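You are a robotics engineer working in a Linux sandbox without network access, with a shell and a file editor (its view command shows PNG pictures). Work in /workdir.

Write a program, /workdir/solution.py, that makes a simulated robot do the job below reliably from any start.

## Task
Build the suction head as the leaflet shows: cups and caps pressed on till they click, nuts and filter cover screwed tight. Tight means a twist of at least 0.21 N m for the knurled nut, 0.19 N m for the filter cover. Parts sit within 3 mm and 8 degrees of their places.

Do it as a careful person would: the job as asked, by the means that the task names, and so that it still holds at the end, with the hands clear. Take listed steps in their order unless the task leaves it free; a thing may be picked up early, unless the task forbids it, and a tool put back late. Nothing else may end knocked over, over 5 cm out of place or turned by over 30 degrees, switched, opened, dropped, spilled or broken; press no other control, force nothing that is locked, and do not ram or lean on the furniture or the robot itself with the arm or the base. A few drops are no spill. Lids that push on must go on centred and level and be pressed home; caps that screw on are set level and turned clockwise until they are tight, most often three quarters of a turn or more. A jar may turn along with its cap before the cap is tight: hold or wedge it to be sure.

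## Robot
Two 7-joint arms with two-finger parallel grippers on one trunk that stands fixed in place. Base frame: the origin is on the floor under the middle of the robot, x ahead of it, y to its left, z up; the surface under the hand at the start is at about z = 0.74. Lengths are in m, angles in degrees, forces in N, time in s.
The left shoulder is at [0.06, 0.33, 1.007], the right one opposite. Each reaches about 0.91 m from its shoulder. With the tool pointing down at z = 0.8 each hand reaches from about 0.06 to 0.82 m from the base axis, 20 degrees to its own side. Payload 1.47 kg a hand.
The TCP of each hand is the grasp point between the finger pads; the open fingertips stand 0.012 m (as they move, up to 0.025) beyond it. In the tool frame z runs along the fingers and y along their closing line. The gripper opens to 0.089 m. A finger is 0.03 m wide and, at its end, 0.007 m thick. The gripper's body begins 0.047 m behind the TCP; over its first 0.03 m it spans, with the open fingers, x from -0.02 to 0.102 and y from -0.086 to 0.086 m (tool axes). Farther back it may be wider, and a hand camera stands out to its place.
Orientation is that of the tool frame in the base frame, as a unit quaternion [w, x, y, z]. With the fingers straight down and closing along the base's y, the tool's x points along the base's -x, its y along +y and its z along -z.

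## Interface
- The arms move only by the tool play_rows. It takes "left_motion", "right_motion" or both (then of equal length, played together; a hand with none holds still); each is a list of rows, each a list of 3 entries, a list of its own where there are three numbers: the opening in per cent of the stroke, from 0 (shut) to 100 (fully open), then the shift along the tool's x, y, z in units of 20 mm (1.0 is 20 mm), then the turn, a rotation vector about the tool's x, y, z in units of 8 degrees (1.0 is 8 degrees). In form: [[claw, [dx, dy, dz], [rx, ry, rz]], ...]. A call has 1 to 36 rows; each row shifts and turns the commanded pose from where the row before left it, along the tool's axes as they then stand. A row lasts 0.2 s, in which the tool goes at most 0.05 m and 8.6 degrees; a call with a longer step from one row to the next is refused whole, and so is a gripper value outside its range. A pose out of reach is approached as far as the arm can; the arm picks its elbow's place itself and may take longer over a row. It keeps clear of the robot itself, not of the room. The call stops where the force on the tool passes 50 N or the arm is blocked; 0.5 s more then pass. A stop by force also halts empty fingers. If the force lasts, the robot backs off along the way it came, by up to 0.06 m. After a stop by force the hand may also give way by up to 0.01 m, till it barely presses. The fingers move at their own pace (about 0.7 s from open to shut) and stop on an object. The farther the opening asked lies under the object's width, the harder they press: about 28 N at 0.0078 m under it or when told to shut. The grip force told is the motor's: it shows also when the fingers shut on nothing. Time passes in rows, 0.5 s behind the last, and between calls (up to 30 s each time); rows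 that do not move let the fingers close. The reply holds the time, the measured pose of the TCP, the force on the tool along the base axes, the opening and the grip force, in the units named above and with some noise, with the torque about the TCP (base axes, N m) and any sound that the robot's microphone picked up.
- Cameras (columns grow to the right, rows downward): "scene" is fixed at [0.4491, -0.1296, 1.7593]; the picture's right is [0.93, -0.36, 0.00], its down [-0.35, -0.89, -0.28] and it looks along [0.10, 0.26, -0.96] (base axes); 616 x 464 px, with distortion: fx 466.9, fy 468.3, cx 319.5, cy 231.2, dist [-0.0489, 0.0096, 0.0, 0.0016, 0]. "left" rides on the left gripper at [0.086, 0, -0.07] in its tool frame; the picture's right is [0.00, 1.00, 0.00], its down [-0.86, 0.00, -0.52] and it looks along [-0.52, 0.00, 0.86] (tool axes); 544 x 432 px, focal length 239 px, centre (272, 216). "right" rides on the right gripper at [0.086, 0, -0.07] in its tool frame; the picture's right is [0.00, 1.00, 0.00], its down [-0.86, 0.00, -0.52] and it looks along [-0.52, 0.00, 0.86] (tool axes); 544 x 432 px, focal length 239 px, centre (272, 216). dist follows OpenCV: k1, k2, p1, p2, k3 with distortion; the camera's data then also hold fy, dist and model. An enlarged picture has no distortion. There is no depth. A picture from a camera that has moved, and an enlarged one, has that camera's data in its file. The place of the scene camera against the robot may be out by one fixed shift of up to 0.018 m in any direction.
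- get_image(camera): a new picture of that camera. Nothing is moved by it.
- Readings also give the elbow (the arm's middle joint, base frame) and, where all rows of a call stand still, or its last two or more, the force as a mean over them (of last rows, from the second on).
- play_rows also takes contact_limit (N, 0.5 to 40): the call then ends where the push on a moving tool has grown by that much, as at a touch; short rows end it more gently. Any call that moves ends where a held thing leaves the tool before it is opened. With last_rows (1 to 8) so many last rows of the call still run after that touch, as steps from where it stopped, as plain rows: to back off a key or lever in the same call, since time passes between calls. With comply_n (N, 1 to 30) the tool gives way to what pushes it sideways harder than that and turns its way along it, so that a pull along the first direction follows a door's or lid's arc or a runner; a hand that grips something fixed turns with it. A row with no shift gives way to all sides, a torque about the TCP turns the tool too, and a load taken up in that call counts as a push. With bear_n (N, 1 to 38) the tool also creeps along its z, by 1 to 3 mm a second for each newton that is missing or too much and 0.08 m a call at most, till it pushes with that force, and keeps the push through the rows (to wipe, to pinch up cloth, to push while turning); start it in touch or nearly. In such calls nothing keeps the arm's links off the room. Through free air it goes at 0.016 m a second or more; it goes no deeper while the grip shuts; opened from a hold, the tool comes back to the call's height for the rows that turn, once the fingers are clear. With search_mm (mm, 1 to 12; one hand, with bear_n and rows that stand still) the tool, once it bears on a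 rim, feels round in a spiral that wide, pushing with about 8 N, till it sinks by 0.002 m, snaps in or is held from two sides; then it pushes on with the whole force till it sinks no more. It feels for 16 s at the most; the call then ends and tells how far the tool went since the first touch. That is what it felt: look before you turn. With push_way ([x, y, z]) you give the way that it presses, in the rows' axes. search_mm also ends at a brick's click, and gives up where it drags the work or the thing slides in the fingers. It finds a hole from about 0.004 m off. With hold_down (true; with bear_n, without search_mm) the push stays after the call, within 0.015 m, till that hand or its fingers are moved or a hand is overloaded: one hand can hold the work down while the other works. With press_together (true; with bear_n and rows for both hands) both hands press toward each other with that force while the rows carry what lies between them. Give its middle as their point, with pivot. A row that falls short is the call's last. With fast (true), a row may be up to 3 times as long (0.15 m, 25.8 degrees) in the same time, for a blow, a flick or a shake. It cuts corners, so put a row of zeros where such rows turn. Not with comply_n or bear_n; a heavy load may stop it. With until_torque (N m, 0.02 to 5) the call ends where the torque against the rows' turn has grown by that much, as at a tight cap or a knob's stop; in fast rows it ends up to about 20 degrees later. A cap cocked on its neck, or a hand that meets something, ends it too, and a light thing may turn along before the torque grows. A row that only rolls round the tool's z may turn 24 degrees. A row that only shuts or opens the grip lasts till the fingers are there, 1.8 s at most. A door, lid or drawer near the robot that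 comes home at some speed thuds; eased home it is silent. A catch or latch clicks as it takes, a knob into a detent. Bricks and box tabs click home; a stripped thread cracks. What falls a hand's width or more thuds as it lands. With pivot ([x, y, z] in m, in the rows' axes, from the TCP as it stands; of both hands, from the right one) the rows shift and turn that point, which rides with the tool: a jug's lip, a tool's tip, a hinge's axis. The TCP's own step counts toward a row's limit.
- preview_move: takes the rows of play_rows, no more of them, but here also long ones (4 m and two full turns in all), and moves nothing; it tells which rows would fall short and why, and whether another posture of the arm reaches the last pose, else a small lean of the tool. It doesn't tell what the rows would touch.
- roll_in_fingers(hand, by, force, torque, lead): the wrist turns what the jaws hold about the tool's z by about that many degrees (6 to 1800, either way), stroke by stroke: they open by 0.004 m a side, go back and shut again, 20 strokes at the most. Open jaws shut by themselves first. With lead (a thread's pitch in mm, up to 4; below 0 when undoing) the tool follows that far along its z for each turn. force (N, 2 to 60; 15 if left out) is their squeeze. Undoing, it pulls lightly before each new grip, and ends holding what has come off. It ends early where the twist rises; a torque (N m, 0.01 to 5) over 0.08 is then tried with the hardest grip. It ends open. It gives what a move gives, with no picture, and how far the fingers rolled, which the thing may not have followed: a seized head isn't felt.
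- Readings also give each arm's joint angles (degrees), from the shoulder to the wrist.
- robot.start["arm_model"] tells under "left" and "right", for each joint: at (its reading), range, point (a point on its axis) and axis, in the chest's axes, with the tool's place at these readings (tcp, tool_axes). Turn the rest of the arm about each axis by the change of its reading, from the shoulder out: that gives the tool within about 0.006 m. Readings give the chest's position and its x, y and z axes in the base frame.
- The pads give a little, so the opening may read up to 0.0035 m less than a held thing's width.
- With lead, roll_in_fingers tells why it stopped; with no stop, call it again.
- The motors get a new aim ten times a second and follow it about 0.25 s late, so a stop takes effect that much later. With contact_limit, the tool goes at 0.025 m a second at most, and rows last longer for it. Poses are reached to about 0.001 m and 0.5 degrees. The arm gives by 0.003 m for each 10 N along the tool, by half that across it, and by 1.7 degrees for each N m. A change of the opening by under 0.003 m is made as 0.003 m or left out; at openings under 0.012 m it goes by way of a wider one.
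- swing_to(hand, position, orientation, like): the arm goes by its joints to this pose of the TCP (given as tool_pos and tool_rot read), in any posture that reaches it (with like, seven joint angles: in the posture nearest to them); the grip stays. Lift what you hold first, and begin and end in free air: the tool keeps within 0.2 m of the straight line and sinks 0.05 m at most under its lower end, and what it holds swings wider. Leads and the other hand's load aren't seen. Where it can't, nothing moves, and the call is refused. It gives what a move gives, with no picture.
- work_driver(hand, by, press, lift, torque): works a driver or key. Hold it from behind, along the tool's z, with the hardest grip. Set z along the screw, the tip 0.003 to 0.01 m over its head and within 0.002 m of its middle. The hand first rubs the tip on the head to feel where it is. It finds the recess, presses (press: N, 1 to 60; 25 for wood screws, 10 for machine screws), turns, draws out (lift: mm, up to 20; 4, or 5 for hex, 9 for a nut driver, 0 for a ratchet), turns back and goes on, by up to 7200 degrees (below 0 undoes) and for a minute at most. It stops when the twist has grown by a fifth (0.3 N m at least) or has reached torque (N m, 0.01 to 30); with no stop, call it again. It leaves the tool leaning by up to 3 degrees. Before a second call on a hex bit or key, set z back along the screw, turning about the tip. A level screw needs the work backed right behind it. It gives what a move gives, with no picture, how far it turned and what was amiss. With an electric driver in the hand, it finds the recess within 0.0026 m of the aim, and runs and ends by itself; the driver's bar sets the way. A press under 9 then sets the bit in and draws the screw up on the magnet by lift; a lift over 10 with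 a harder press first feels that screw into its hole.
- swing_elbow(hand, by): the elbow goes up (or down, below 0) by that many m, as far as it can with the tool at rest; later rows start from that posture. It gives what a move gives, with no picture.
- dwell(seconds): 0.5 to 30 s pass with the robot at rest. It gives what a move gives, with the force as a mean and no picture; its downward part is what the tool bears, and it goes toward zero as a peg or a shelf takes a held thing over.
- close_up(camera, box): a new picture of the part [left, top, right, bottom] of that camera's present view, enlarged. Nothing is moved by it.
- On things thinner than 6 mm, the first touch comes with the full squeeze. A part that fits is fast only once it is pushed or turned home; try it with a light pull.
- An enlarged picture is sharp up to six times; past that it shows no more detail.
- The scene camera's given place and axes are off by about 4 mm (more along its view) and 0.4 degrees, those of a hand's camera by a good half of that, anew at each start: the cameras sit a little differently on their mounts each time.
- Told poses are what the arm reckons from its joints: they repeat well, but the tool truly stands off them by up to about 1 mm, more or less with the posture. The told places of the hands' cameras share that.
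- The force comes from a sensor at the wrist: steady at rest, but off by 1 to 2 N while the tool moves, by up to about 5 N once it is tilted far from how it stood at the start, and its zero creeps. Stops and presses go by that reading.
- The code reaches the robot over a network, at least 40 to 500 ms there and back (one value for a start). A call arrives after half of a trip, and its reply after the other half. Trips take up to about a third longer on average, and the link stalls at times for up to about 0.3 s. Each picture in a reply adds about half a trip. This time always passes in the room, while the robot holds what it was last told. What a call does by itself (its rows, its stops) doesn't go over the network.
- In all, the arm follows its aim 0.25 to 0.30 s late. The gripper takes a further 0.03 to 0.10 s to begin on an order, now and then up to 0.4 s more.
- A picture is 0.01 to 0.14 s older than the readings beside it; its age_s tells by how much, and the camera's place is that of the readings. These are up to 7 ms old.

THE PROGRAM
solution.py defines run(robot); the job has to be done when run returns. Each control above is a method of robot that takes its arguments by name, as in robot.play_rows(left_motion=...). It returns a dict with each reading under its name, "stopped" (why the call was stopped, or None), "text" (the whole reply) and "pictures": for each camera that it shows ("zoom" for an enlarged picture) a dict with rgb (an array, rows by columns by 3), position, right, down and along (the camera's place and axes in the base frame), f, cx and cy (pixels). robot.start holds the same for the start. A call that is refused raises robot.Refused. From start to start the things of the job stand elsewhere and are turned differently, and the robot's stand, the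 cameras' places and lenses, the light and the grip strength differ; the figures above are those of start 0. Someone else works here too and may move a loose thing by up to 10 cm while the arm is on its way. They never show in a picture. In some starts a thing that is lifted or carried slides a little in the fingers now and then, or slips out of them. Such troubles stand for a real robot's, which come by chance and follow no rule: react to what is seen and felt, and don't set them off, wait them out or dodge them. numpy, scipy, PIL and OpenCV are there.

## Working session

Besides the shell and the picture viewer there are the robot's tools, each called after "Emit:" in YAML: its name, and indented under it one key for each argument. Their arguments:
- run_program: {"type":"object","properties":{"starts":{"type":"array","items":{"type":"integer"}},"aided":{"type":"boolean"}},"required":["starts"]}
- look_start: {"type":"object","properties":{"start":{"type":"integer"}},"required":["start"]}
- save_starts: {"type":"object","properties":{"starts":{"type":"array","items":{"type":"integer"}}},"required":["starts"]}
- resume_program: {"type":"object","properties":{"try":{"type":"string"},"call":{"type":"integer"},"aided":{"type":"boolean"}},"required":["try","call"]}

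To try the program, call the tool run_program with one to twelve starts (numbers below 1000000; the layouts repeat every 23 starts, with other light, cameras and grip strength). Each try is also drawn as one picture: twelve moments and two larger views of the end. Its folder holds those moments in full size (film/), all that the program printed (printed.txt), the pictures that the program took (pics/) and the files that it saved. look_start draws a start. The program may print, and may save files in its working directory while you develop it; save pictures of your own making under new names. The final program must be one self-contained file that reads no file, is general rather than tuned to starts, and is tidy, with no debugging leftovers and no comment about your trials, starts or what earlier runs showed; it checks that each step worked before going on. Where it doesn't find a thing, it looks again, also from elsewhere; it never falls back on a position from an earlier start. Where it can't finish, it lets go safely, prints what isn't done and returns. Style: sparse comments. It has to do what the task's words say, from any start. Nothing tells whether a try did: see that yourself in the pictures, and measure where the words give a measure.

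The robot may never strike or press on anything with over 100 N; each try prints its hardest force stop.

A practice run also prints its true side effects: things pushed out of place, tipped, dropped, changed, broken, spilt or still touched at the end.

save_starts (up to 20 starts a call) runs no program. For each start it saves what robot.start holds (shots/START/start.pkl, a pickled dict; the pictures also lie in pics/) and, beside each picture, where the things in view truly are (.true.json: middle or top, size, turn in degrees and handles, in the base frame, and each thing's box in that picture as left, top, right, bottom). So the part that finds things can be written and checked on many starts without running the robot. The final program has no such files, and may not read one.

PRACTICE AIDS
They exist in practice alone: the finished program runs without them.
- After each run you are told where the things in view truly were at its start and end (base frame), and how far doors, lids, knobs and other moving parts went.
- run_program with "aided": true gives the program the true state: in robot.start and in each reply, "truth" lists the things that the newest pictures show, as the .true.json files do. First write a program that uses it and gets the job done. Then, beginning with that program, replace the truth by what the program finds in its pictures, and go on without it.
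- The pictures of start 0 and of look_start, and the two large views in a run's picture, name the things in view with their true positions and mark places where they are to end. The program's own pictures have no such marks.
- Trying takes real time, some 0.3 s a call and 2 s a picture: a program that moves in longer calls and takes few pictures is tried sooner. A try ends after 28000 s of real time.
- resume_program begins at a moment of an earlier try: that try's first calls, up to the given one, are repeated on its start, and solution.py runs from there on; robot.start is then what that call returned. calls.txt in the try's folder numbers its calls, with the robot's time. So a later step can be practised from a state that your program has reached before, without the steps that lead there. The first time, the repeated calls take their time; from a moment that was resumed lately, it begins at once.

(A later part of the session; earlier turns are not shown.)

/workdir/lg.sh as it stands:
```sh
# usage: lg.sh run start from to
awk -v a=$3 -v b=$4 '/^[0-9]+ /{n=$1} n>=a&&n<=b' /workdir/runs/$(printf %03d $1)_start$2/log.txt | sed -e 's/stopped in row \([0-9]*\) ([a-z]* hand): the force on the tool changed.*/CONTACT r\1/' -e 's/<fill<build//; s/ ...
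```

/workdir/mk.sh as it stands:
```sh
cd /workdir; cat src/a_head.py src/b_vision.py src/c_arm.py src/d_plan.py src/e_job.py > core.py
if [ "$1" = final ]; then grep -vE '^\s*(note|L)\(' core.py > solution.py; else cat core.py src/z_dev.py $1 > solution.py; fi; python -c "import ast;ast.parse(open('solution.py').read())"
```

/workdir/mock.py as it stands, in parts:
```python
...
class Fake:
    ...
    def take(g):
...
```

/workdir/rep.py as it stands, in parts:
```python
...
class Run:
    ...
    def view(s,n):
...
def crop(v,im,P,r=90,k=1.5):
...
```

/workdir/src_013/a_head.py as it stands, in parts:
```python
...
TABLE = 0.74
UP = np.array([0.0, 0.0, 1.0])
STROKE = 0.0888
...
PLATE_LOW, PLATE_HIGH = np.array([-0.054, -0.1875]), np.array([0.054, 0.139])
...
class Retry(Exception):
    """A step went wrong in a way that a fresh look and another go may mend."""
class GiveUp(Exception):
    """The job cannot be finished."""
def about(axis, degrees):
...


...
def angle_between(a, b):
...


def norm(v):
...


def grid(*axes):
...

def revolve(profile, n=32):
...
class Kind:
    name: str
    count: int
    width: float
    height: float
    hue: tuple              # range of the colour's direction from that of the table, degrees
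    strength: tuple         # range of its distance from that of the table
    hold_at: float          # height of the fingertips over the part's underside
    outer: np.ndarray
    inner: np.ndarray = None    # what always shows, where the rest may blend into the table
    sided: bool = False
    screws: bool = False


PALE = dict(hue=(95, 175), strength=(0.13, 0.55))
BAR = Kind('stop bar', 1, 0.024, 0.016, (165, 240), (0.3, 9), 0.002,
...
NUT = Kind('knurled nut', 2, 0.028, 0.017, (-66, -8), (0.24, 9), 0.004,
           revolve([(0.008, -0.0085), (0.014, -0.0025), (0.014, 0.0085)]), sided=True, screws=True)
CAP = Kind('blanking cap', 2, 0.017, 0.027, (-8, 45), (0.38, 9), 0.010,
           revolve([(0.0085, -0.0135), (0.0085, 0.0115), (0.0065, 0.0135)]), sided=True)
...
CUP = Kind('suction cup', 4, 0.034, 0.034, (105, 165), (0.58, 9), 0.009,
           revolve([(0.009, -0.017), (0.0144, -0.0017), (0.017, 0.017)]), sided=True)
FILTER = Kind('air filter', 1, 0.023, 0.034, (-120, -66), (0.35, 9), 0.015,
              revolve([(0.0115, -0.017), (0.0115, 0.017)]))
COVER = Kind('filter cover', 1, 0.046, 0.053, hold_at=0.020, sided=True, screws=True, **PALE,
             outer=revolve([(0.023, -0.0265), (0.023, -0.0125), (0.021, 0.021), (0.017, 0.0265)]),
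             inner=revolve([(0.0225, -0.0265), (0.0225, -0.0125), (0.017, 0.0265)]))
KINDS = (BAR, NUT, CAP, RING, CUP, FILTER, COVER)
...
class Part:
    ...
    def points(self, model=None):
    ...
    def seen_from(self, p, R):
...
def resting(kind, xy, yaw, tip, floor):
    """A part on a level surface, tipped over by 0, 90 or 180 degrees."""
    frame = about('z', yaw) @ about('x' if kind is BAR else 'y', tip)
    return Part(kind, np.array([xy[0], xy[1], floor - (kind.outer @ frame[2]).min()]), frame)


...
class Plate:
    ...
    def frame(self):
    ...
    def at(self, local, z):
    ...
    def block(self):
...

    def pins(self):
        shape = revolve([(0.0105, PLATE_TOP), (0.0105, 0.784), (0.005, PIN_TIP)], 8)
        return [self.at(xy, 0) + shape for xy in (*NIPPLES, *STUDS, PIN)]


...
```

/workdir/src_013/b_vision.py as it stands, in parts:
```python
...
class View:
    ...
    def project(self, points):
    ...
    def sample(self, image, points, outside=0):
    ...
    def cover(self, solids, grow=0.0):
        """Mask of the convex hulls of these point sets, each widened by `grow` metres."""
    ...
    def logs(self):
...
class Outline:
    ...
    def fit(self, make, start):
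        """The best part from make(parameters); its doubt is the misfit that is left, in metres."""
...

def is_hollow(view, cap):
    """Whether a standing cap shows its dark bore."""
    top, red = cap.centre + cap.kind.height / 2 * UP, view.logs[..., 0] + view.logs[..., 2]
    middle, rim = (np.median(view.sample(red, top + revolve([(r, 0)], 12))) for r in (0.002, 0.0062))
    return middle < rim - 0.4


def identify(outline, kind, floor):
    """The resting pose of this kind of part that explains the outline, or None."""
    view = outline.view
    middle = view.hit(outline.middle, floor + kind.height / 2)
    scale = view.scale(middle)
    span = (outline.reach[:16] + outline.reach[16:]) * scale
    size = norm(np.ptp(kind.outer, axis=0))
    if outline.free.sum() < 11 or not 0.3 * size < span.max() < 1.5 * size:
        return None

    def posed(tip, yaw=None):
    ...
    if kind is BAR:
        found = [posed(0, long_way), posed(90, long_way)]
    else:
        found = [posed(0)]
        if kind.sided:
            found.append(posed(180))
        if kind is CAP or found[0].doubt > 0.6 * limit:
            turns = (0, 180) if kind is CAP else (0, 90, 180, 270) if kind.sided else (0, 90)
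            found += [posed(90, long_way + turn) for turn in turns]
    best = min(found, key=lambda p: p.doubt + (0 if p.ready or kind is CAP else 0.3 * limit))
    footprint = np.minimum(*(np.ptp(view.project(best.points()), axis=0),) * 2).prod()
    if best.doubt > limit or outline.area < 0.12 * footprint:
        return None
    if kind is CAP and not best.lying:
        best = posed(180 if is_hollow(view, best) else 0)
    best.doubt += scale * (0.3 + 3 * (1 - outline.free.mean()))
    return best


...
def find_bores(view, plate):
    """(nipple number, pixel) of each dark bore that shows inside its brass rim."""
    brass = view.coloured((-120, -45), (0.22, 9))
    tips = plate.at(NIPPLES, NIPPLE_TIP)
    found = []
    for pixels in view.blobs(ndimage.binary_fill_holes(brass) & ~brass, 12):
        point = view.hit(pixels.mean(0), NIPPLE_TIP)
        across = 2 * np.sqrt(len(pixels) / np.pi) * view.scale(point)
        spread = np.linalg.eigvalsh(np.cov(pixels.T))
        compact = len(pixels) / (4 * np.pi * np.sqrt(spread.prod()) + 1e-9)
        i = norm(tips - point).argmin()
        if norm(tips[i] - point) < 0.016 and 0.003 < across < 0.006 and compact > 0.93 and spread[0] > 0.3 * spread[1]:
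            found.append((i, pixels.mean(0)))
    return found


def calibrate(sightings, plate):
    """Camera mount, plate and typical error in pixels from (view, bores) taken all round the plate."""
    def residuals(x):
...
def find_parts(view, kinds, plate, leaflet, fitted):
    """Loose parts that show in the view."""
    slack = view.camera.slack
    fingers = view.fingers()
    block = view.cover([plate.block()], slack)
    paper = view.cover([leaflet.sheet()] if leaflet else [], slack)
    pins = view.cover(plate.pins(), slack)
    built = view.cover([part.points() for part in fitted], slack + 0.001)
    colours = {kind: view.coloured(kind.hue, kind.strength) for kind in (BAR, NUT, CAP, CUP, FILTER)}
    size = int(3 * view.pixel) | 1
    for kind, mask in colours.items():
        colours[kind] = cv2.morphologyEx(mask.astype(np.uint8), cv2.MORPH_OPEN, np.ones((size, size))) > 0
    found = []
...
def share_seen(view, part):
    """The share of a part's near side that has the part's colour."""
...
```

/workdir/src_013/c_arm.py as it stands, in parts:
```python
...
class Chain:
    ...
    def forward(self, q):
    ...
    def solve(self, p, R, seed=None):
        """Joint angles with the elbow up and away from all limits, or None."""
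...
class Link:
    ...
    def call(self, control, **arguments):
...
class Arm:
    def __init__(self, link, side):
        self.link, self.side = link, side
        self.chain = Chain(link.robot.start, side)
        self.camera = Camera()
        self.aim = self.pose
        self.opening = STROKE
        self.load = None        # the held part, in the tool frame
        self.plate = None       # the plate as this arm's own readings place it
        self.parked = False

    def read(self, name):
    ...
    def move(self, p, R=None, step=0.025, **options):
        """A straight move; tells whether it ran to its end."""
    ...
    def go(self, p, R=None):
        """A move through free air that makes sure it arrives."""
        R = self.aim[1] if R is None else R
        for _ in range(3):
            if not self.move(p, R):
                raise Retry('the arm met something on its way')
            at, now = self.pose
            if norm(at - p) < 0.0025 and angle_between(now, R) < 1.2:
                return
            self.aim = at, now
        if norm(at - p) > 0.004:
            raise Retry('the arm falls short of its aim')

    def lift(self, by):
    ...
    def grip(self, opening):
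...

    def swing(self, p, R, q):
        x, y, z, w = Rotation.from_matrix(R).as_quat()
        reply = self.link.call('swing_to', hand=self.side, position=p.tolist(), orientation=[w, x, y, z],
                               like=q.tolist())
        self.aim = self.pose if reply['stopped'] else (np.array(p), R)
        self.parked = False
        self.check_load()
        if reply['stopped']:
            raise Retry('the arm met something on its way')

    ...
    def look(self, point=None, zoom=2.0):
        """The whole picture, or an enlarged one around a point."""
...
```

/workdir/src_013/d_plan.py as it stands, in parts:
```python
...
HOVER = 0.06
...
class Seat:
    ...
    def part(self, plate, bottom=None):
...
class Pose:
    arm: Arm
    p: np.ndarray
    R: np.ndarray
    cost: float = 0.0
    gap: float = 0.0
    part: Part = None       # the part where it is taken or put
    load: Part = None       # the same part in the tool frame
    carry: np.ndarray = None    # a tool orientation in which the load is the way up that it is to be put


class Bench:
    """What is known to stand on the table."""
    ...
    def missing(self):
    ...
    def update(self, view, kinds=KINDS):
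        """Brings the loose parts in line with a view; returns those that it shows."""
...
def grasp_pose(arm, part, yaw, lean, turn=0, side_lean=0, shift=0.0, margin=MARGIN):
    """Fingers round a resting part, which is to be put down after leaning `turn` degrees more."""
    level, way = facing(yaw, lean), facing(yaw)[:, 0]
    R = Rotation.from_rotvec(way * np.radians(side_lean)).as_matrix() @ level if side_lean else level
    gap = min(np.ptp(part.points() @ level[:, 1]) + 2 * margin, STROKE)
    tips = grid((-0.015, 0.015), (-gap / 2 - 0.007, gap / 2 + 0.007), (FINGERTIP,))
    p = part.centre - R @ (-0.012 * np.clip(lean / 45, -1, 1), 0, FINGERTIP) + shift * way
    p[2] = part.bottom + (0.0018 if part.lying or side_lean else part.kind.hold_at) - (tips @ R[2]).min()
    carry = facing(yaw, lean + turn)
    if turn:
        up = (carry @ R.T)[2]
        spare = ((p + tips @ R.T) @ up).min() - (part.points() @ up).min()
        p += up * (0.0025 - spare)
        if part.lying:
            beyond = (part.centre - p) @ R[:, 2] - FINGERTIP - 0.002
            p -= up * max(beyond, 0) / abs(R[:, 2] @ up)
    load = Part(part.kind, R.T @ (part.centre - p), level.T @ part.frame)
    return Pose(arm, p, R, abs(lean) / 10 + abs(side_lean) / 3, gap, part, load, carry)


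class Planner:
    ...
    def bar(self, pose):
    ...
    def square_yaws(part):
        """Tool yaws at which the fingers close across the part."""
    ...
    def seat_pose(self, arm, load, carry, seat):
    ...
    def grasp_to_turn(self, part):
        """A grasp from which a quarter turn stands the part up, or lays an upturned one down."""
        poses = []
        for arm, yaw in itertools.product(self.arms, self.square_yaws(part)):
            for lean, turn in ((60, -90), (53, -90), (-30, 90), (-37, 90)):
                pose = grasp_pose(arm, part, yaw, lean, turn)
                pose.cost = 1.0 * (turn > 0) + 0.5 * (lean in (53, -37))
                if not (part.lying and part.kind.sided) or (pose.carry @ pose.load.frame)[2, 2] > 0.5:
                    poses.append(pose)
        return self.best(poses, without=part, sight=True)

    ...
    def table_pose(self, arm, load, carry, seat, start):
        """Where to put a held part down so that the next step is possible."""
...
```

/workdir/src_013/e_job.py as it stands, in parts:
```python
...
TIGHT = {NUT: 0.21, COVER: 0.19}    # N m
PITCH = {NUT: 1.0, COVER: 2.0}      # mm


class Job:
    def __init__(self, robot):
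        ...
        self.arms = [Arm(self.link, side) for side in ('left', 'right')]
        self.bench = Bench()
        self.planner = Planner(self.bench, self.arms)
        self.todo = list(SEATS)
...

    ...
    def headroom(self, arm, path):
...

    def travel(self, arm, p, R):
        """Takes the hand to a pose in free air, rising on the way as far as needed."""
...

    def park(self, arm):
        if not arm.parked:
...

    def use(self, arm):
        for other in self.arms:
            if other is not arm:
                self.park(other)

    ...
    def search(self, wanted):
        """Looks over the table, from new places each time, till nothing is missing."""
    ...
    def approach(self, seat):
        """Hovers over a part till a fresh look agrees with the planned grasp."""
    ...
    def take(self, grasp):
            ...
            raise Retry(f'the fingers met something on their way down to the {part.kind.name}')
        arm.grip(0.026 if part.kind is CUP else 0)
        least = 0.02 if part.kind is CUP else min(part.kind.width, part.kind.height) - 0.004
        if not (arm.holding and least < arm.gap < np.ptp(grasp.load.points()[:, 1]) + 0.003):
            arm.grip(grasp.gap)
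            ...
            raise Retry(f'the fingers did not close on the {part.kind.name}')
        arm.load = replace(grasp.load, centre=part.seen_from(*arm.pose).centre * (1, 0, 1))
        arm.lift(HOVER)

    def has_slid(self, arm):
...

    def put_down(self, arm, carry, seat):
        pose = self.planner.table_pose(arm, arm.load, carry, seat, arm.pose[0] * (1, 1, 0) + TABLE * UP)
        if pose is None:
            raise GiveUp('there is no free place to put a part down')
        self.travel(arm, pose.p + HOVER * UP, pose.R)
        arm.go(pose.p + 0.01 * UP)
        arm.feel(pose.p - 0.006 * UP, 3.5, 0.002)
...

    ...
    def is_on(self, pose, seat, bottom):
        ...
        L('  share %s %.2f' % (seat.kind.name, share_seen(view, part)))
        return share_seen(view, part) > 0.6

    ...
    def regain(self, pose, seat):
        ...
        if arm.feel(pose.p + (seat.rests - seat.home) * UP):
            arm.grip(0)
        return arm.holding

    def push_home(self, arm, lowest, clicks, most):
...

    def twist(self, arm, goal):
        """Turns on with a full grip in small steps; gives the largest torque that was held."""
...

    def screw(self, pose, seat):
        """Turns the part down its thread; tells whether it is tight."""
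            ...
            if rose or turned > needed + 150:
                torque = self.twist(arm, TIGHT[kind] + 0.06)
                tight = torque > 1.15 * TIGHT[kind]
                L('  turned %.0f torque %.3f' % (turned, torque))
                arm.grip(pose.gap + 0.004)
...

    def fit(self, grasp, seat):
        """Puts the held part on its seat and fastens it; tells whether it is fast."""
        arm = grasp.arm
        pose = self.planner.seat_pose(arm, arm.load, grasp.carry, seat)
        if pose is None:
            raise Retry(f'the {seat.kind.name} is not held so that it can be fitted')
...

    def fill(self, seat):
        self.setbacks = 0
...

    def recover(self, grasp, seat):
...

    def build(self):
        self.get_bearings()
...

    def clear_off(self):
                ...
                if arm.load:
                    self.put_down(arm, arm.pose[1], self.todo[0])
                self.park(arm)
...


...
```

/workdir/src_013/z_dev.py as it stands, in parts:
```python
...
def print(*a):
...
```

```bash
cd /workdir && grep -H "slipped\|slid in" runs/012_start1*/printed.txt runs/013_start1*/printed.txt runs/009*/printed.txt runs/01[01]*/printed.txt | cut -c1-140; for x in "012 103" "013 109"; do set -- $x; n=$(grep -m1 slipped runs/$1_start$2/printed.txt | tr -dc 0-9); echo == $x $n; sh lg.sh $((10#$1)) $2 $((n-9)) $n 200 | grep -v "look<.*F \["; done
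```

```text
runs/012_start102/printed.txt:[116] Setback: the blanking cap slipped out of the fingers.
runs/012_start103/printed.txt:[131] Setback: the blanking cap slipped out of the fingers.
runs/013_start104/printed.txt:[450] Setback: the suction cup slipped out of the fingers.
runs/013_start105/printed.txt:[351] Setback: the suction cup slipped out of the fingers.
runs/013_start106/printed.txt:[394] Setback: the suction cup has slid in the fingers.
runs/013_start107/printed.txt:[410] Setback: the suction cup slipped out of the fingers.
runs/013_start109/printed.txt:[65] Setback: the stop bar slipped out of the fingers.
== 012 103 131
122 t451 l swing<travel<approach [ 0.5019 -0.0914 0.8707] F [-1.1, 0.4, -1.0] Tz 0.06 g 0.0887 0.1 [41, 21, 1, 116, 40, 22, 116] 
123 t452 l move<go<travel [ 0.5019 -0.0917 0.8312] F [-0.9, 0.4, -0.5] Tz 0.04 g 0.0887 0.0 
124 l look<approach pic 29
 seen in 29 cap [ 0.5074 -0.1061 0.7485] up0.0 d0.4; cup [ 0.4459 -0.0697 0.757 ] up1.0 d0.5; cup [ 0.5863 -0.2361 0.757 ] up1.0 d0.5 missing []
 plan ('left', 'cap [ 0.5074 -0.1061 0.7485] up0.0 d0.4', array([ 0.5023, -0.0925, 0.771 ]), 'toolz', array([ 0.18, -0.47, -0.87]), 'cost 2.0') False 0.0s
125 t453 l move<go<take [ 0.5024 -0.0924 0.7956] F [-1.0, -0.1, -0.4] Tz 0.06 g 0.0289 0.0 
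126 t454 l grip<take [ 0.5024 -0.0926 0.7959] F [-0.7, 0.1, -0.8] Tz 0.04 g 0.0289 0.0 
127 t456 l move<feel<take [ 0.5021 -0.0924 0.7713] F [-1.1, 0.4, -0.8] Tz 0.07 g 0.0289 0.0 
128 t457 l grip<take [ 0.5025 -0.0922 0.771 ] F [-1.0, 0.3, -0.5] Tz 0.06 g 0.0173 27.4 
129 t458 l move<lift<take [ 0.5021 -0.092 0.8306] F [-0.9, 0.2, -0.6] Tz 0.04 g 0.0173 27.9 
130 l look<inspect<take pic 30
131 t460 l move<go<travel [ 0.502 -0.0919 0.8876] F [-0.6, 0.0, -0.8] Tz 0.04 g 0.016 0.5 
## Setback: the blanking cap slipped out of the fingers.
== 013 109 65
56 t82 l grip<take [ 0.4125 -0.0773 0.7912] F [0.3, 0.1, -0.1] Tz 0.01 g 0.0357 0.0 
57 t84 l move<feel<take [ 0.4126 -0.0774 0.7668] F [-0.1, -0.2, 0.1] Tz 0.02 g 0.0357 0.0 
58 t86 l grip<take [ 0.4125 -0.0773 0.7669] F [-0.2, -0.1, 0.1] Tz 0.02 g 0.0241 28.1 
59 t87 l move<lift<take [ 0.4126 -0.0773 0.8276] F [0.1, -0.1, -0.5] Tz 0.01 g 0.0241 28.2 
60 t88 l move<go<travel [ 0.4124 -0.0768 0.8474] F [0.5, -0.1, 0.2] Tz 0.0 g 0.0241 28.0 
61 t91 l swing<travel<insert<fit [ 0.4801 -0.0597 0.8526] F [0.6, 1.3, -0.2] Tz 0.0 g 0.0 23.0 [44, 27, -1, 101, 1, 53, 81] ['heard: thud', 'stopped (left hand): the held thing left the tool; the comm
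62 t92 l grip<regain<fit [ 0.4789 -0.0618 0.8528] F [0.1, 0.0, -0.1] Tz 0.01 g 0.0339 0.1 
63 t98 l swing<travel<regain<fit [0.6501 0.0455 0.865 ] F [-0.2, 0.1, 0.2] Tz 0.01 g 0.0339 0.0 [25, 42, 2, 73, -1, 65, -154] 
65 l look<is_on<regain<fit pic 20
 share stop bar 0.00
## Setback: the stop bar slipped out of the fingers.
```

```bash
cd /workdir && python - <<'EOF'
import re
def sub(path, old, new, cnt=1):
    s=open(path).read(); assert s.count(old)>=1, (path, old); 
    assert cnt!=1 or s.count(old)==1, ('many', old)
    open(path,'w').write(s.replace(old,new))
A,B,C,D,E=['src/%s.py'%n for n in ('a_head','b_vision','c_arm','d_plan','e_job')]
sub(A,"""    sided: bool = False
    screws: bool = False
""","""    sided: bool = False
    screws: bool = False
    gives: float = 0.004    # how far the full grip may close under its width
    lies_at: float = 90.0   # tilt of its axis when it is on its side
""")
sub(A,"""(0.0144, -0.0017), (0.017, 0.017)]), sided=True)""","""(0.0144, -0.0017), (0.017, 0.017)]), sided=True, gives=0.022, lies_at=80)""")
sub(A,"""hold_at=0.020, sided=True, screws=True, **PALE,
             outer=revolve([(0.023, -0.0265), (0.023, -0.0125), (0.021, 0.021), (0.017, 0.0265)]),
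             inner=revolve([(0.0225, -0.0265), (0.0225, -0.0125), (0.017, 0.0265)]))""",
"""hold_at=0.020, sided=True, screws=True, gives=0.009, **PALE,
             outer=revolve([(0.023, -0.0265), (0.023, -0.0125), (0.0212, 0.023), (0.017, 0.0265)]),
             inner=revolve([(0.0225, -0.0145), (0.0207, 0.0225), (0.017, 0.0265)]))""")
sub(A,'''"""A part on a level surface, tipped over by 0, 90 or 180 degrees."""''','''"""A part on a level surface, tipped over by that many degrees."""''')
sub(A,"""    def pins(self):
""","""    def foot(self):
        corners = grid((-0.018, 0.018), PLATE_LOW[1] + np.array([-0.004, 0.03]))
        return np.vstack([self.at(corners, TABLE), self.at(corners, 0.76)])

    def pins(self):
""")
sub(B,"block = view.cover([plate.block()], slack)","block = view.cover([plate.block(), plate.foot()], slack)")
sub(B,'''def is_hollow(view, cap):
    """Whether a standing cap shows its dark bore."""
    top, red = cap.centre + cap.kind.height / 2 * UP, view.logs[..., 0] + view.logs[..., 2]
    middle, rim = (np.median(view.sample(red, top + revolve([(r, 0)], 12))) for r in (0.002, 0.0062))
    return middle < rim - 0.4
''','''def is_reversed(view, cap):
    """Whether the end of a cap that faces the camera belies its pose: only the mouth has a dark bore."""
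    slant = cap.frame[:, 2] @ (view.position - cap.centre) / norm(view.position - cap.centre)
    end, red = np.sign(slant) * cap.kind.height / 2, view.logs[..., 0] + view.logs[..., 2]
    middle, rim = (np.median(view.sample(red, cap.points(revolve([(r, end)], 12)))) for r in (0.002, 0.0062))
    return abs(slant) > 0.35 and (middle < rim - 0.4) == (slant > 0)
''')
sub(B,"found += [posed(90, long_way + turn) for turn in turns]","found += [posed(kind.lies_at, long_way + turn) for turn in turns]")
sub(B,"""    if kind is CAP and not best.lying:
        best = posed(180 if is_hollow(view, best) else 0)
""","""    if kind is CAP and is_reversed(view, best):
        best = found[found.index(best) ^ 1]
""")
sub(B,"""    return found



def slide""","""    return found


def slide""")
sub(D,"(0.0018 if part.lying or side_lean else part.kind.hold_at)","(0.0018 if part.lying or turn or side_lean else part.kind.hold_at)")
sub(D,"""        poses = []
        for arm, yaw in itertools.product(self.arms, self.square_yaws(part)):
            for lean, turn in ((60, -90), (53, -90), (-30, 90), (-37, 90)):
                pose = grasp_pose(arm, part, yaw, lean, turn)
""","""        poses = []
        tilt = part.kind.lies_at if part.lying else 90
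        for arm, yaw in itertools.product(self.arms, self.square_yaws(part)):
            for lean, turn in ((60, -tilt), (53, -tilt), (-30, tilt), (-37, tilt)):
                pose = grasp_pose(arm, part, yaw, lean, turn)
""")
sub(C,"""        self.load = None        # the held part, in the tool frame
""","""        self.load = None        # the held part, in the tool frame
        self.carry = None       # a tool orientation in which the load is the way up that it is to be put
""")
s=open(E).read()
i=s.index("    def travel(self"); j=s.index("    def park(self")
s=s[:i]+'''    def swing_over(self, arm, p, R):
        """Swings to a pose, rising on the way as far as needed; tells whether there was a clear way."""
        for rise in (0, 0.02, 0.04, 0.06, 0.09, 0.12, 0.16, 0.2):
            p0, R0 = arm.pose
            start, end = (at + max(min(p0[2], p[2]) + rise - at[2], 0) * UP for at in (p0, p))
            q0, q1 = arm.read('joint angles'), arm.chain.solve(end, R)
            if start[2] > p0[2]:
                q0 = arm.chain.solve(start, R0, q0)
            if q0 is None or q1 is None or self.headroom(arm, np.linspace(q0, q1, 25)[1:-1]) < 0.018:
                continue
            if start[2] > p0[2]:
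                arm.go(start)
            if not arm.swing(end, R, q1):
                halfway = (q0 + q1) / 2
                if not (arm.swing(*arm.chain.forward(halfway)[:2], halfway) and arm.swing(end, R, q1)):
                    return False
            if end[2] > p[2]:
                arm.go(p, R)
            return True
        return False

    def travel(self, arm, p, R):
        """Takes the hand to a pose in free air."""
        if norm(p - arm.pose[0]) < 0.03 and angle_between(R, arm.pose[1]) < 8:
            arm.go(p, R)
        elif not self.swing_over(arm, p, R):
            self.retreat(arm)
            if not self.swing_over(arm, p, R):
                self.planner.bar(Pose(arm, p - HOVER * UP, R))
                raise Retry('no clear way leads there')

    def retreat(self, arm):
        """Up and toward the shoulder, where the arm is free to swing."""
        p, R = arm.aim = arm.pose
        out = (p - arm.chain.shoulder) * (1, 1, 0)
        arm.move(p + np.clip(0.9 - p[2], 0, 0.06) * UP)
        arm.move(p - out * max(1 - 0.55 / norm(out), 0) + max((0.92 if arm.load else 0.98) - p[2], 0) * UP)
        arm.aim = arm.pose

'''+s[j:]
open(E,'w').write(s)
sub(C,"""    def swing(self, p, R, q):
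        x, y, z, w = Rotation.from_matrix(R).as_quat()
        reply = self.link.call('swing_to', hand=self.side, position=p.tolist(), orientation=[w, x, y, z],
                               like=q.tolist())
""",'''    def swing(self, p, R, q):
        """A move by the joints; tells whether the robot took it on."""
        x, y, z, w = Rotation.from_matrix(R).as_quat()
        try:
            reply = self.link.call('swing_to', hand=self.side, position=p.tolist(), orientation=[w, x, y, z],
                                   like=q.tolist())
        except self.link.robot.Refused:
            return False
''')
sub(C,"""            raise Retry('the arm met something on its way')

    def roll""","""            raise Retry('the arm met something on its way')
        return True

    def roll""")
sub(E,"""        arm.grip(0.026 if part.kind is CUP else 0)
        least = 0.02 if part.kind is CUP else min(part.kind.width, part.kind.height) - 0.004
""","""        arm.grip(0)
        least = min(part.kind.width, part.kind.height) - part.kind.gives
""")
sub(E,"""        arm.load = replace(grasp.load, centre=part.seen_from(*arm.pose).centre * (1, 0, 1))
""","""        arm.load = replace(grasp.load, centre=part.seen_from(*arm.pose).centre * (1, 0, 1))
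        arm.carry = grasp.carry
""")
sub(E,"""    def put_down(self, arm, carry, seat):
        pose = self.planner.table_pose(arm, arm.load, carry, seat, arm.pose[0] * (1, 1, 0) + TABLE * UP)
""","""    def put_down(self, arm, seat):
        pose = self.planner.table_pose(arm, arm.load, arm.carry, seat, arm.pose[0] * (1, 1, 0) + TABLE * UP)
""")
sub(E,"arm.go(pose.p + 0.01 * UP)","arm.go(pose.p + 0.024 * UP)")
sub(E,"""    def use(self, arm):
        for other in self.arms:
""","""    def use(self, arm):
        self.active = arm
        for other in self.arms:
""")
sub(E,"""        self.bench = Bench()
""","""        self.active = self.arms[0]
        self.bench = Bench()
""")
s=open(E).read()
i=s.index("    def twist(self"); j=s.index("    def screw(self")
s=s[:i]+'''    def twist(self, arm, kind):
        """Turns on with the full grip till the twist is ample or the fingers slip; gives the twist felt."""
        q = arm.read('joint angles')
        _, R, _, axes = arm.chain.forward(q)
        back = (np.clip(q[6], -130, 130) - q[6]) * np.sign(axes[6] @ R[:, 2])
        arm.move(arm.aim[0], arm.aim[1] @ about('z', back))
        rest, felt = arm.read('torque')[2], [0.0, 0.0]
        arm.grip(0)
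        for _ in range(12):
            arm.move(arm.aim[0], arm.aim[1] @ about('z', NUDGE[kind]))
            felt = sorted(felt + [arm.read('torque')[2] - rest])[-2:]
            if felt[0] > 1.5 * TIGHT[kind]:
                break
        return felt[0]

'''+s[j:]
i=s.index("    def fill(self"); j=s.index("    def build(self")
s=s[:i]+'''    def recover(self, seat):
        """Puts down what is still held, or looks where it has got to."""
        arm = self.active
        if arm.load:
            return self.put_down(arm, seat)
        arm.grip(STROKE)
        arm.lift(max(0.92 - arm.pose[0][2], 0.005))
        self.bench.update(arm.look())
        if self.bench.missing():
            self.search(seat.kind)

    def fill(self, seat):
        self.setbacks, troubled = 0, False
        self.planner.barred.clear()
        for _ in range(24):
            try:
                if troubled:
                    self.recover(seat)
                    troubled = False
                grasp, direct = self.approach(seat)
                self.take(grasp)
                if direct:
                    return self.fit(grasp.arm, seat)
                self.put_down(grasp.arm, seat)
            except Retry as setback:
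                print(f'Setback: {setback}.')
                self.setbacks, troubled = self.setbacks + 1, True
                if self.setbacks > 7:
                    break
        raise GiveUp(f'the {seat.kind.name} could not be fitted')

'''+s[j:]
open(E,'w').write(s)
sub(E,"PITCH = {NUT: 1.0, COVER: 2.0}      # mm\n","PITCH = {NUT: 1.0, COVER: 2.0}      # mm\nNUDGE = {NUT: 3.0, COVER: 1.0}      # degrees\n")
sub(E,"""                torque = self.twist(arm, TIGHT[kind] + 0.06)
                tight = torque > 1.15 * TIGHT[kind]
""","""                torque = self.twist(arm, kind)
                tight = torque > 1.1 * TIGHT[kind]
""")
sub(E,"""    def fit(self, grasp, seat):
        \"\"\"Puts the held part on its seat and fastens it; tells whether it is fast.\"\"\"
        arm = grasp.arm
        pose = self.planner.seat_pose(arm, arm.load, grasp.carry, seat)
""","""    def fit(self, arm, seat):
        \"\"\"Puts the held part on its seat and fastens it; tells whether it is fast.\"\"\"
        pose = self.planner.seat_pose(arm, arm.load, arm.carry, seat)
""")
sub(E,"self.put_down(arm, arm.pose[1], self.todo[0])","self.put_down(arm, self.todo[0])")
sub(E,"return share_seen(view, part) > 0.6","return share_seen(view, part) > 0.5")
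sub(D,"    carry: np.ndarray = None    # a tool orientation in which the load is the way up that it is to be put\n","    carry: np.ndarray = None\n")
EOF
sh mk.sh; grep -h "share" runs/013_start1*/log.txt | sort | uniq -c | awk '{print}' | head -40; cat t_vis.py | head -40; cat mock.py | head -60
```

```text
      8   share air filter 1.00
     16   share blanking cap 1.00
      1   share filter cover 0.67
      1   share filter cover 0.73
     16   share knurled nut 1.00
     32   share spacer ring 1.00
      1   share stop bar 0.00
      5   share stop bar 0.93
      3   share stop bar 1.00
      3   share suction cup 0.00
     36   share suction cup 1.00
import sys,time,collections
from mont import *
from truth import truth
exec(open('src/a_head.py').read()+open('src/b_vision.py').read())
np.set_printoptions(precision=3,suppress=True,linewidth=170)
def qR(q): return Rotation.from_quat(q,scalar_first=True).as_matrix()
plates={}
for k in map(int,sys.argv[1:]):
    s=start(k); V=[]; t0=time.time()
    for h in ('left','right'):
        c=Camera(); v=View(s['pictures'][h],c,(np.array(s[h+'_tool_pos']),qR(s[h+'_tool_rot'])),.0888); c.wood=v.table_colour(); V.append(v)
    pl=find_plate(V)
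    if pl is None: print(k,'no plate'); continue
    lf=find_leaflet(V,pl); T=truth(k)
    F=[p for v in V for p in find_parts(v,KINDS,pl,lf,[])]
    bad=[];err=[];got=set()
    for p in F:
        d=[(norm(p.centre[:2]-np.array(t['centre'][:2])),i) for i,t in enumerate(T) if t['name']==p.kind.name]
        if not d or min(d)[0]>.015: bad.append((p.kind.name,p.centre))
        else:
            got.add(min(d)[1]); err.append(min(d)[0])
            if p.lying!=(p.kind is CAP) or (p.kind is not CAP and not p.ready): bad.append(('pose',p.kind.name,round(p.frame[2,2])))
    print(k,pl.xy,round(pl.yaw,1),None if lf is None else lf.ends[:,:2].ravel(),'%.1fs'%(time.time()-t0),len(got),'err %.1f'%(1e3*max(err)),'miss',[t['name'].split()[-1] for i,t in enumerate(T) if i not in got and 'leaf' not in t['name']],bad)
import sys,time,copy,builtins
from mont import *
from truth import truth
exec(open('core.py').read())
np.set_printoptions(precision=3,suppress=True,linewidth=170)
PL=pickle.load(open('plates.pkl','rb'))
class Fake:
    class Refused(Exception): pass
    def __init__(s,k):
        s.start=start(k); s.r=dict(s.start); s.ch={h:Chain(s.start,h) for h in('left','right')}; s.t=0; s.ev=[]; s.width=None
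        s.P={h:(np.array(s.r[h+'_tool_pos']),facing(0)) for h in s.ch}
    def put(s,h,p,R,q=None):
        q=q if q is not None else s.ch[h].solve(p,R,np.array(s.r[h+'_joint angles']))
        if q is None: s.ev.append('IK!%s'%p); q=s.r[h+'_joint angles']
        s.P[h]=p,R; s.r=dict(s.r); s.r.update({h+'_tool_pos':p,h+'_tool_rot':Rotation.from_matrix(R).as_quat(scalar_first=True),h+'_joint angles':q,'stopped':None,'text':'heard: snap twist'}); return s.r
    def swing_to(s,hand,position,orientation,like):
        s.t+=1.2+np.abs(np.array(like)-s.r[hand+'_joint angles']).max()/50
        return s.put(hand,np.array(position),Rotation.from_quat(orientation,scalar_first=True).as_matrix(),np.array(like))
    def play_rows(s,left_motion=None,right_motion=None,**k):
        h='left' if left_motion else 'right'; p,R=s.P[h]
        for c,d,w in left_motion or right_motion: p=p+R@np.array(d)*.02; R=R@Rotation.from_rotvec(np.radians(w)*8).as_matrix(); s.t+=.2
        s.t+=.8; g=c/100*STROKE; r=s.put(h,p,R); held=s.width is not None and g<s.width
        r[h+'_finger_gap']=s.width if held else g; r[h+'_finger_force']=28*held; r[h+'_torque']=[0,0,.3*held]; r['text']=''
        if s.ev and s.ev[-1]=='press' and not k: r['text']='heard: snap'
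        return r
    def roll_in_fingers(s,hand,by,**k):
        s.t+=by/16; r=s.put(hand,*s.P[hand]); r['fingers rolled']=by; r[hand+'_torque']=[0,0,0]; r[hand+'_finger_gap']=.07; return r
def note(*a): pass
def sim(k,jitter=0):
    F=Fake(k); J=Job(F); names={x.name:x for x in KINDS}; rng=np.random.default_rng(k)
    def gb():
        B=J.bench; B.plate=Plate(np.array(PL[k%23]),0.)
        for a in J.arms: a.plate=B.plate
        lf=np.array([B.plate.xy[0]+.25,B.plate.xy[1],TABLE]); yaw=0
        for t in truth(k):
            if t['name'] in names:
                kd=names[t['name']]; y=t['turn'] if 'turn' in t else t['yaw']
                B.loose.append(resting(kd,t['centre'],y+90 if kd is BAR else y,90 if kd is CAP else 0,TABLE))
            else:
                yaw=(t['turn'] if 'turn' in t else t['yaw'])+90; lf=np.array([*t['centre'][:2],TABLE])-about('z',yaw)[:,0]*.092
        B.leaflet=Leaflet(lf+np.outer([-.22,.22],about('z',yaw)[:,1])); B.is_table=lambda xy:True
        B.update=lambda v,*a:list(B.loose); B.missing=lambda:[]
        for a in J.arms: J.park(a)
    J.get_bearings=gb; J.inspect=lambda a:None; J.search=lambda w:None
    for a in J.arms: a.look=lambda *x:None
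    tk=J.take
    def take(g):
        F.width=np.ptp(g.load.points()[:,1]); F.ev.append('%s%s%d%s'%(g.part.kind.name.split()[-1],g.arm.side[0].upper(),round(np.degrees(np.arccos(min(1,-g.R[2,2]))))*(1 if g.R[2,0]>=0 else -1),'(%.0f)'%g.cost if g.cost>4 else '')); tk(g)
    J.take=take; pr=J.press
    def press(*a): F.ev.append('press'); pr(*a); F.ev.remove('press')
    J.press=press; ins=J.insert
    def insert(p,s): F.ev[-1]+='*'+('(%.0f)'%p.cost if p.cost>3 else ''); ins(p,s)
    J.insert=insert
    globals()['print']=lambda *a:F.ev.append(a[0]) if not a[0].startswith(('Fitted','The kn','The fil')) else None
    t=time.time()
    try: J.build()
    except GiveUp as e: F.ev.append('GIVEUP %s'%e)
    builtins.print(k,'cpu%.0f sim%.0f'%(time.time()-t,F.t),' '.join(F.ev)[:420],flush=True)
if __name__=='__main__':
    for k in map(int,sys.argv[1:]): sim(k)
```

```bash
cd /workdir && python - <<'EOF'
s=open('src/e_job.py').read()
s=s.replace("""        for rise in (0, 0.02, 0.04, 0.06, 0.09, 0.12, 0.16, 0.2):
            p0, R0 = arm.pose
""","""        p0, R0 = arm.pose
        for rise in (0, 0.02, 0.04, 0.06, 0.09, 0.12, 0.16, 0.2):
""")
open('src/e_job.py','w').write(s)
EOF
sh mk.sh; cat > t_cap.py <<'EOF'
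from rep import *
import re,sys
tiles=[]
for st in range(104,112):
    R=Run(13,st); log=open(R.d+'/log.txt').read()
    for n in map(int,re.findall(r'look<approach\S* pic (\d+)\n  seen in \d+ [^\n]*cap \[',log)):
        v=R.view(n)
        if v.f<300: continue
        for p in find_parts(v,[CAP],R.plate[v.side],R.leaflet,[]):
            if p.bottom>.75 or norm(v.project(p.centre)-np.array(v.shape[::-1])/2)>170: continue
            sl=p.frame[:,2]@(v.position-p.centre)/norm(v.position-p.centre)
            end,red=np.sign(sl)*.0135,v.logs[...,0]+v.logs[...,2]
            m,r=(np.median(v.sample(red,p.points(revolve([(q,end)],12)))) for q in (.002,.0062))
            if not p.lying: continue
            im=v.picture['rgb'].copy(); a,b=v.project(np.array([p.centre,p.centre+.03*p.frame[:,2]])).astype(int)
            cv2.line(im,tuple((a+b)//2),tuple(b),(0,255,0),1)
            t=crop(v,im,p.centre,65,1.0); cv2.putText(t,'%d/%d %.2f %.2f'%(st,n,sl,m-r),(1,11),0,.36,(255,255,255)); tiles.append(t)
while len(tiles)%9: tiles.append(tiles[0]*0)
cv2.imwrite('view/caps_dir.png',np.vstack([np.hstack(tiles[i:i+9]) for i in range(0,len(tiles),9)])[...,::-1]); print(len(tiles))
EOF
python t_cap.py; sed -i 's/^def note/def L(*a): pass\ndef note/; s/    J.get_bearings=gb; J.inspect=lambda a:None/    J.get_bearings=gb; J.has_slid=lambda a:False; J.is_on=lambda *a:True; globals()["share_seen"]=lambda *a:1/' mock.py; python mock.py 0 1 2 3 4 5
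```

```text
36
0 cpu4 sim386 barL6* nutL0* nutL0* capL10 capL60 capL0* GIVEUP the blanking cap is on its seat but not fast
1 cpu3 sim384 barL0* nutL0* nutL20 nutL0* capL53 capL0* GIVEUP the blanking cap is on its seat but not fast
2 cpu2 sim361 barL0* nutL0* nutL0* capL60 capL0* GIVEUP the blanking cap is on its seat but not fast
3 cpu9 sim414 barR18* nutL0* nutL0 nutL0* capR0 capR60 capR0* GIVEUP the blanking cap is on its seat but not fast
4 cpu2 sim371 barR12* nutL0* nutL0* capR-30 capR0* GIVEUP the blanking cap is on its seat but not fast
5 cpu5 sim394 barR12* nutL0* nutL0* capL-10 capL53 capL0* GIVEUP the blanking cap is on its seat but not fast
```

View /workdir/view/caps_dir.png

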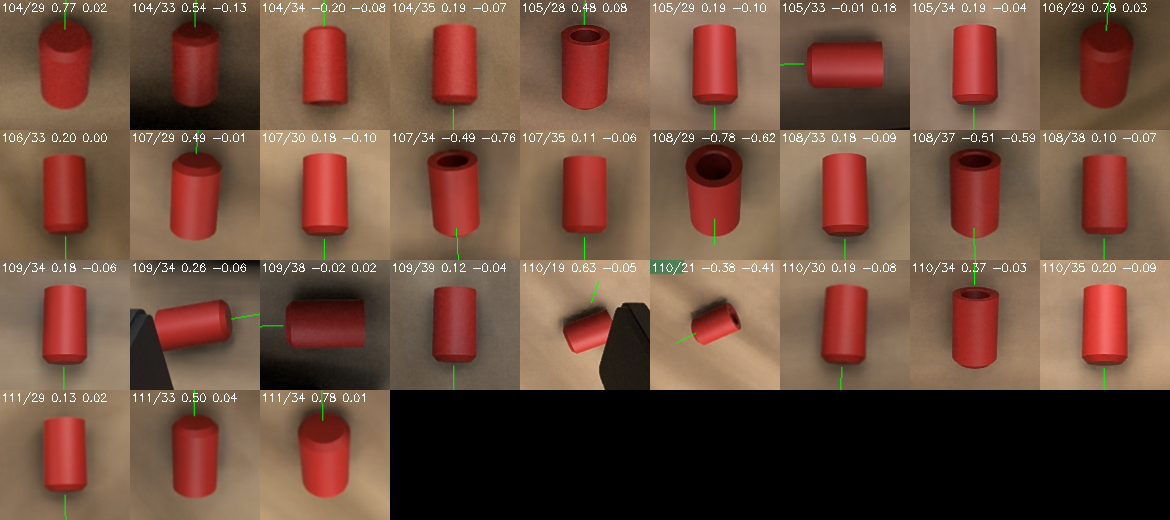

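```bash
cd /workdir && cat > t_cap2.py <<'EOF'
from rep import *
import re,sys
is_reversed=lambda v,c:False
import rep; rep.is_reversed=is_reversed
tiles=[]
for st in range(104,112):
    R=Run(13,st); log=open(R.d+'/log.txt').read()
    for n in map(int,re.findall(r'look<approach\S* pic (\d+)\n  seen in \d+ [^\n]*cap \[',log)):
        v=R.view(n)
        if v.f<300: continue
        for p in find_parts(v,[CAP],R.plate[v.side],R.leaflet,[]):
            if p.bottom>.75 or norm(v.project(p.centre)-np.array(v.shape[::-1])/2)>170: continue
            sl=p.frame[:,2]@(v.position-p.centre)/norm(v.position-p.centre)
            if abs(sl)<.3: continue
            end,red=np.sign(sl)*.0135,v.logs[...,0]+v.logs[...,2]
            m=v.sample(red,p.points(revolve([(.0015,end),(.003,end),(.0042,end)],12))); r=np.median(v.sample(red,p.points(revolve([(.0062,end)],12))))
            im=v.picture['rgb'].copy(); a,b=v.project(np.array([p.centre,p.centre+.03*p.frame[:,2]])).astype(int)
            cv2.line(im,tuple((a+b)//2),tuple(b),(0,255,0),1)
            for u,w in v.project(p.points(revolve([(.0062,end)],12))).round().astype(int): im[w,u]=(0,255,255)
            t=crop(v,im,p.centre,55,1.3); cv2.putText(t,'%d/%d %.2f'%(st,n,sl),(1,11),0,.36,(255,255,255)); cv2.putText(t,'%.2f sp%.2f'%(np.percentile(m,20)-r,np.ptp(np.percentile(m,(10,90)))),(1,138),0,.36,(255,255,255)); tiles.append(t)
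while len(tiles)%9: tiles.append(tiles[0]*0)
cv2.imwrite('view/caps_dir2.png',np.vstack([np.hstack(tiles[i:i+9]) for i in range(0,len(tiles),9)])[...,::-1]); print(len(tiles))
EOF
python t_cap2.py; sed -i "s/r\['text'\]='heard: snap'/r['text']='heard: snap'/; s/if s.ev and s.ev\[-1\]=='press' and not k/if s.ev and s.ev[-1]=='press' and not k/" mock.py; grep -n "press" mock.py | cut -c1-160
```

```text
36
5:np.set_printoptions(precision=3,suppress=True,linewidth=170)
24:        if s.ev and s.ev[-1]=='press' and not k: r['text']='heard: snap'
50:    J.take=take; pr=J.press
51:    def press(*a): F.ev.append('press'); pr(*a); F.ev.remove('press')
52:    J.press=press; ins=J.insert
```

View /workdir/view/caps_dir2.png

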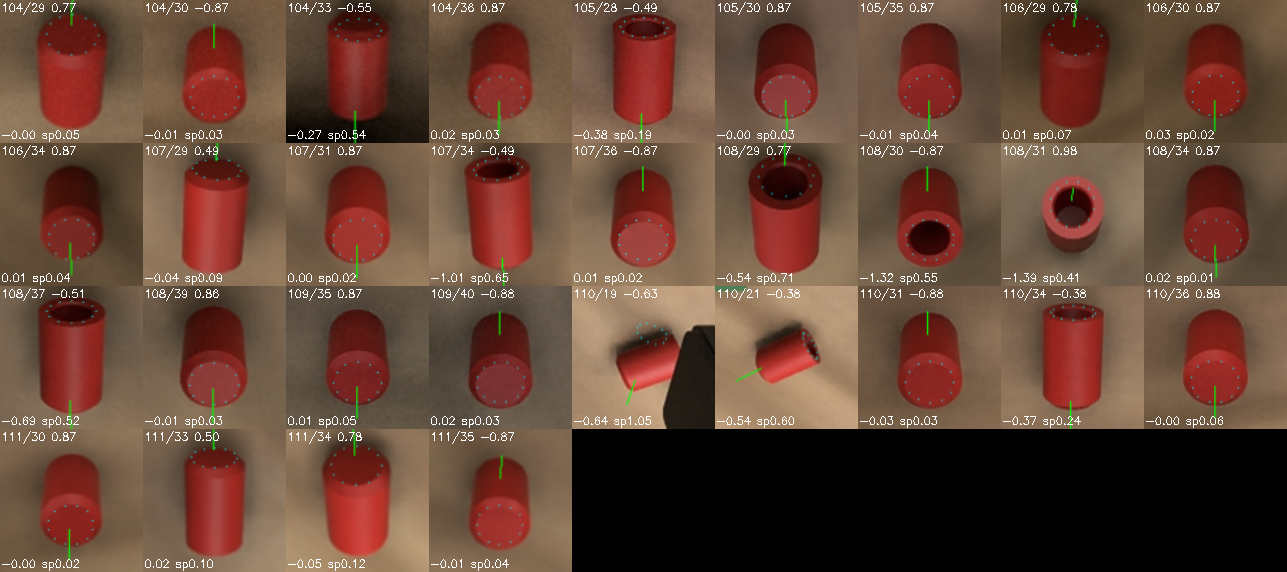

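```bash
cd /workdir && python - <<'EOF'
s=open('src/b_vision.py').read()
old=s[s.index("    middle, rim = (np.median"):s.index("\n\ndef identify")]
s=s.replace(old,"""    middle = np.percentile(view.sample(red, cap.points(revolve([(0.0015, end), (0.0032, end)], 12))), 20)
    rim = np.median(view.sample(red, cap.points(revolve([(0.0062, end)], 12))))
    return abs(slant) > 0.35 and (middle < rim - 0.27) == (slant > 0)
""")
open('src/b_vision.py','w').write(s)
EOF
sed -e 's/^is_reversed=.*//; s/^import rep.*//; s/(.003,end),(.0042,end)/(.0032,end)/; s/caps_dir2/caps_dir3/' t_cap2.py > t_cap3.py; python t_cap3.py; sh mk.sh; grep -n "heard" core.py; sed -i "s/r\['text'\]=''/r['text']=''/; s/if s.ev and s.ev\[-1\]=='press' and not k: r\['text'\]='heard: snap'/if s.ev and s.ev[-1]=='press': r['text']='heard: snap'/" mock.py;  python mock.py 0 2 4
```

```text
36
593:    """The robot, its latest readings and the number of clicks heard so far."""
602:        heard = ' '.join(line for line in reply['text'].splitlines() if 'heard' in line)
603:        self.clicks += 'snap' in heard or 'click' in heard
0 cpu5 sim386 barL6* nutL0* nutL0* capL10 capL60 capL0* GIVEUP the blanking cap is on its seat but not fast
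2 cpu2 sim361 barL0* nutL0* nutL0* capL60 capL0* GIVEUP the blanking cap is on its seat but not fast
4 cpu2 sim371 barR12* nutL0* nutL0* capR-30 capR0* GIVEUP the blanking cap is on its seat but not fast
```

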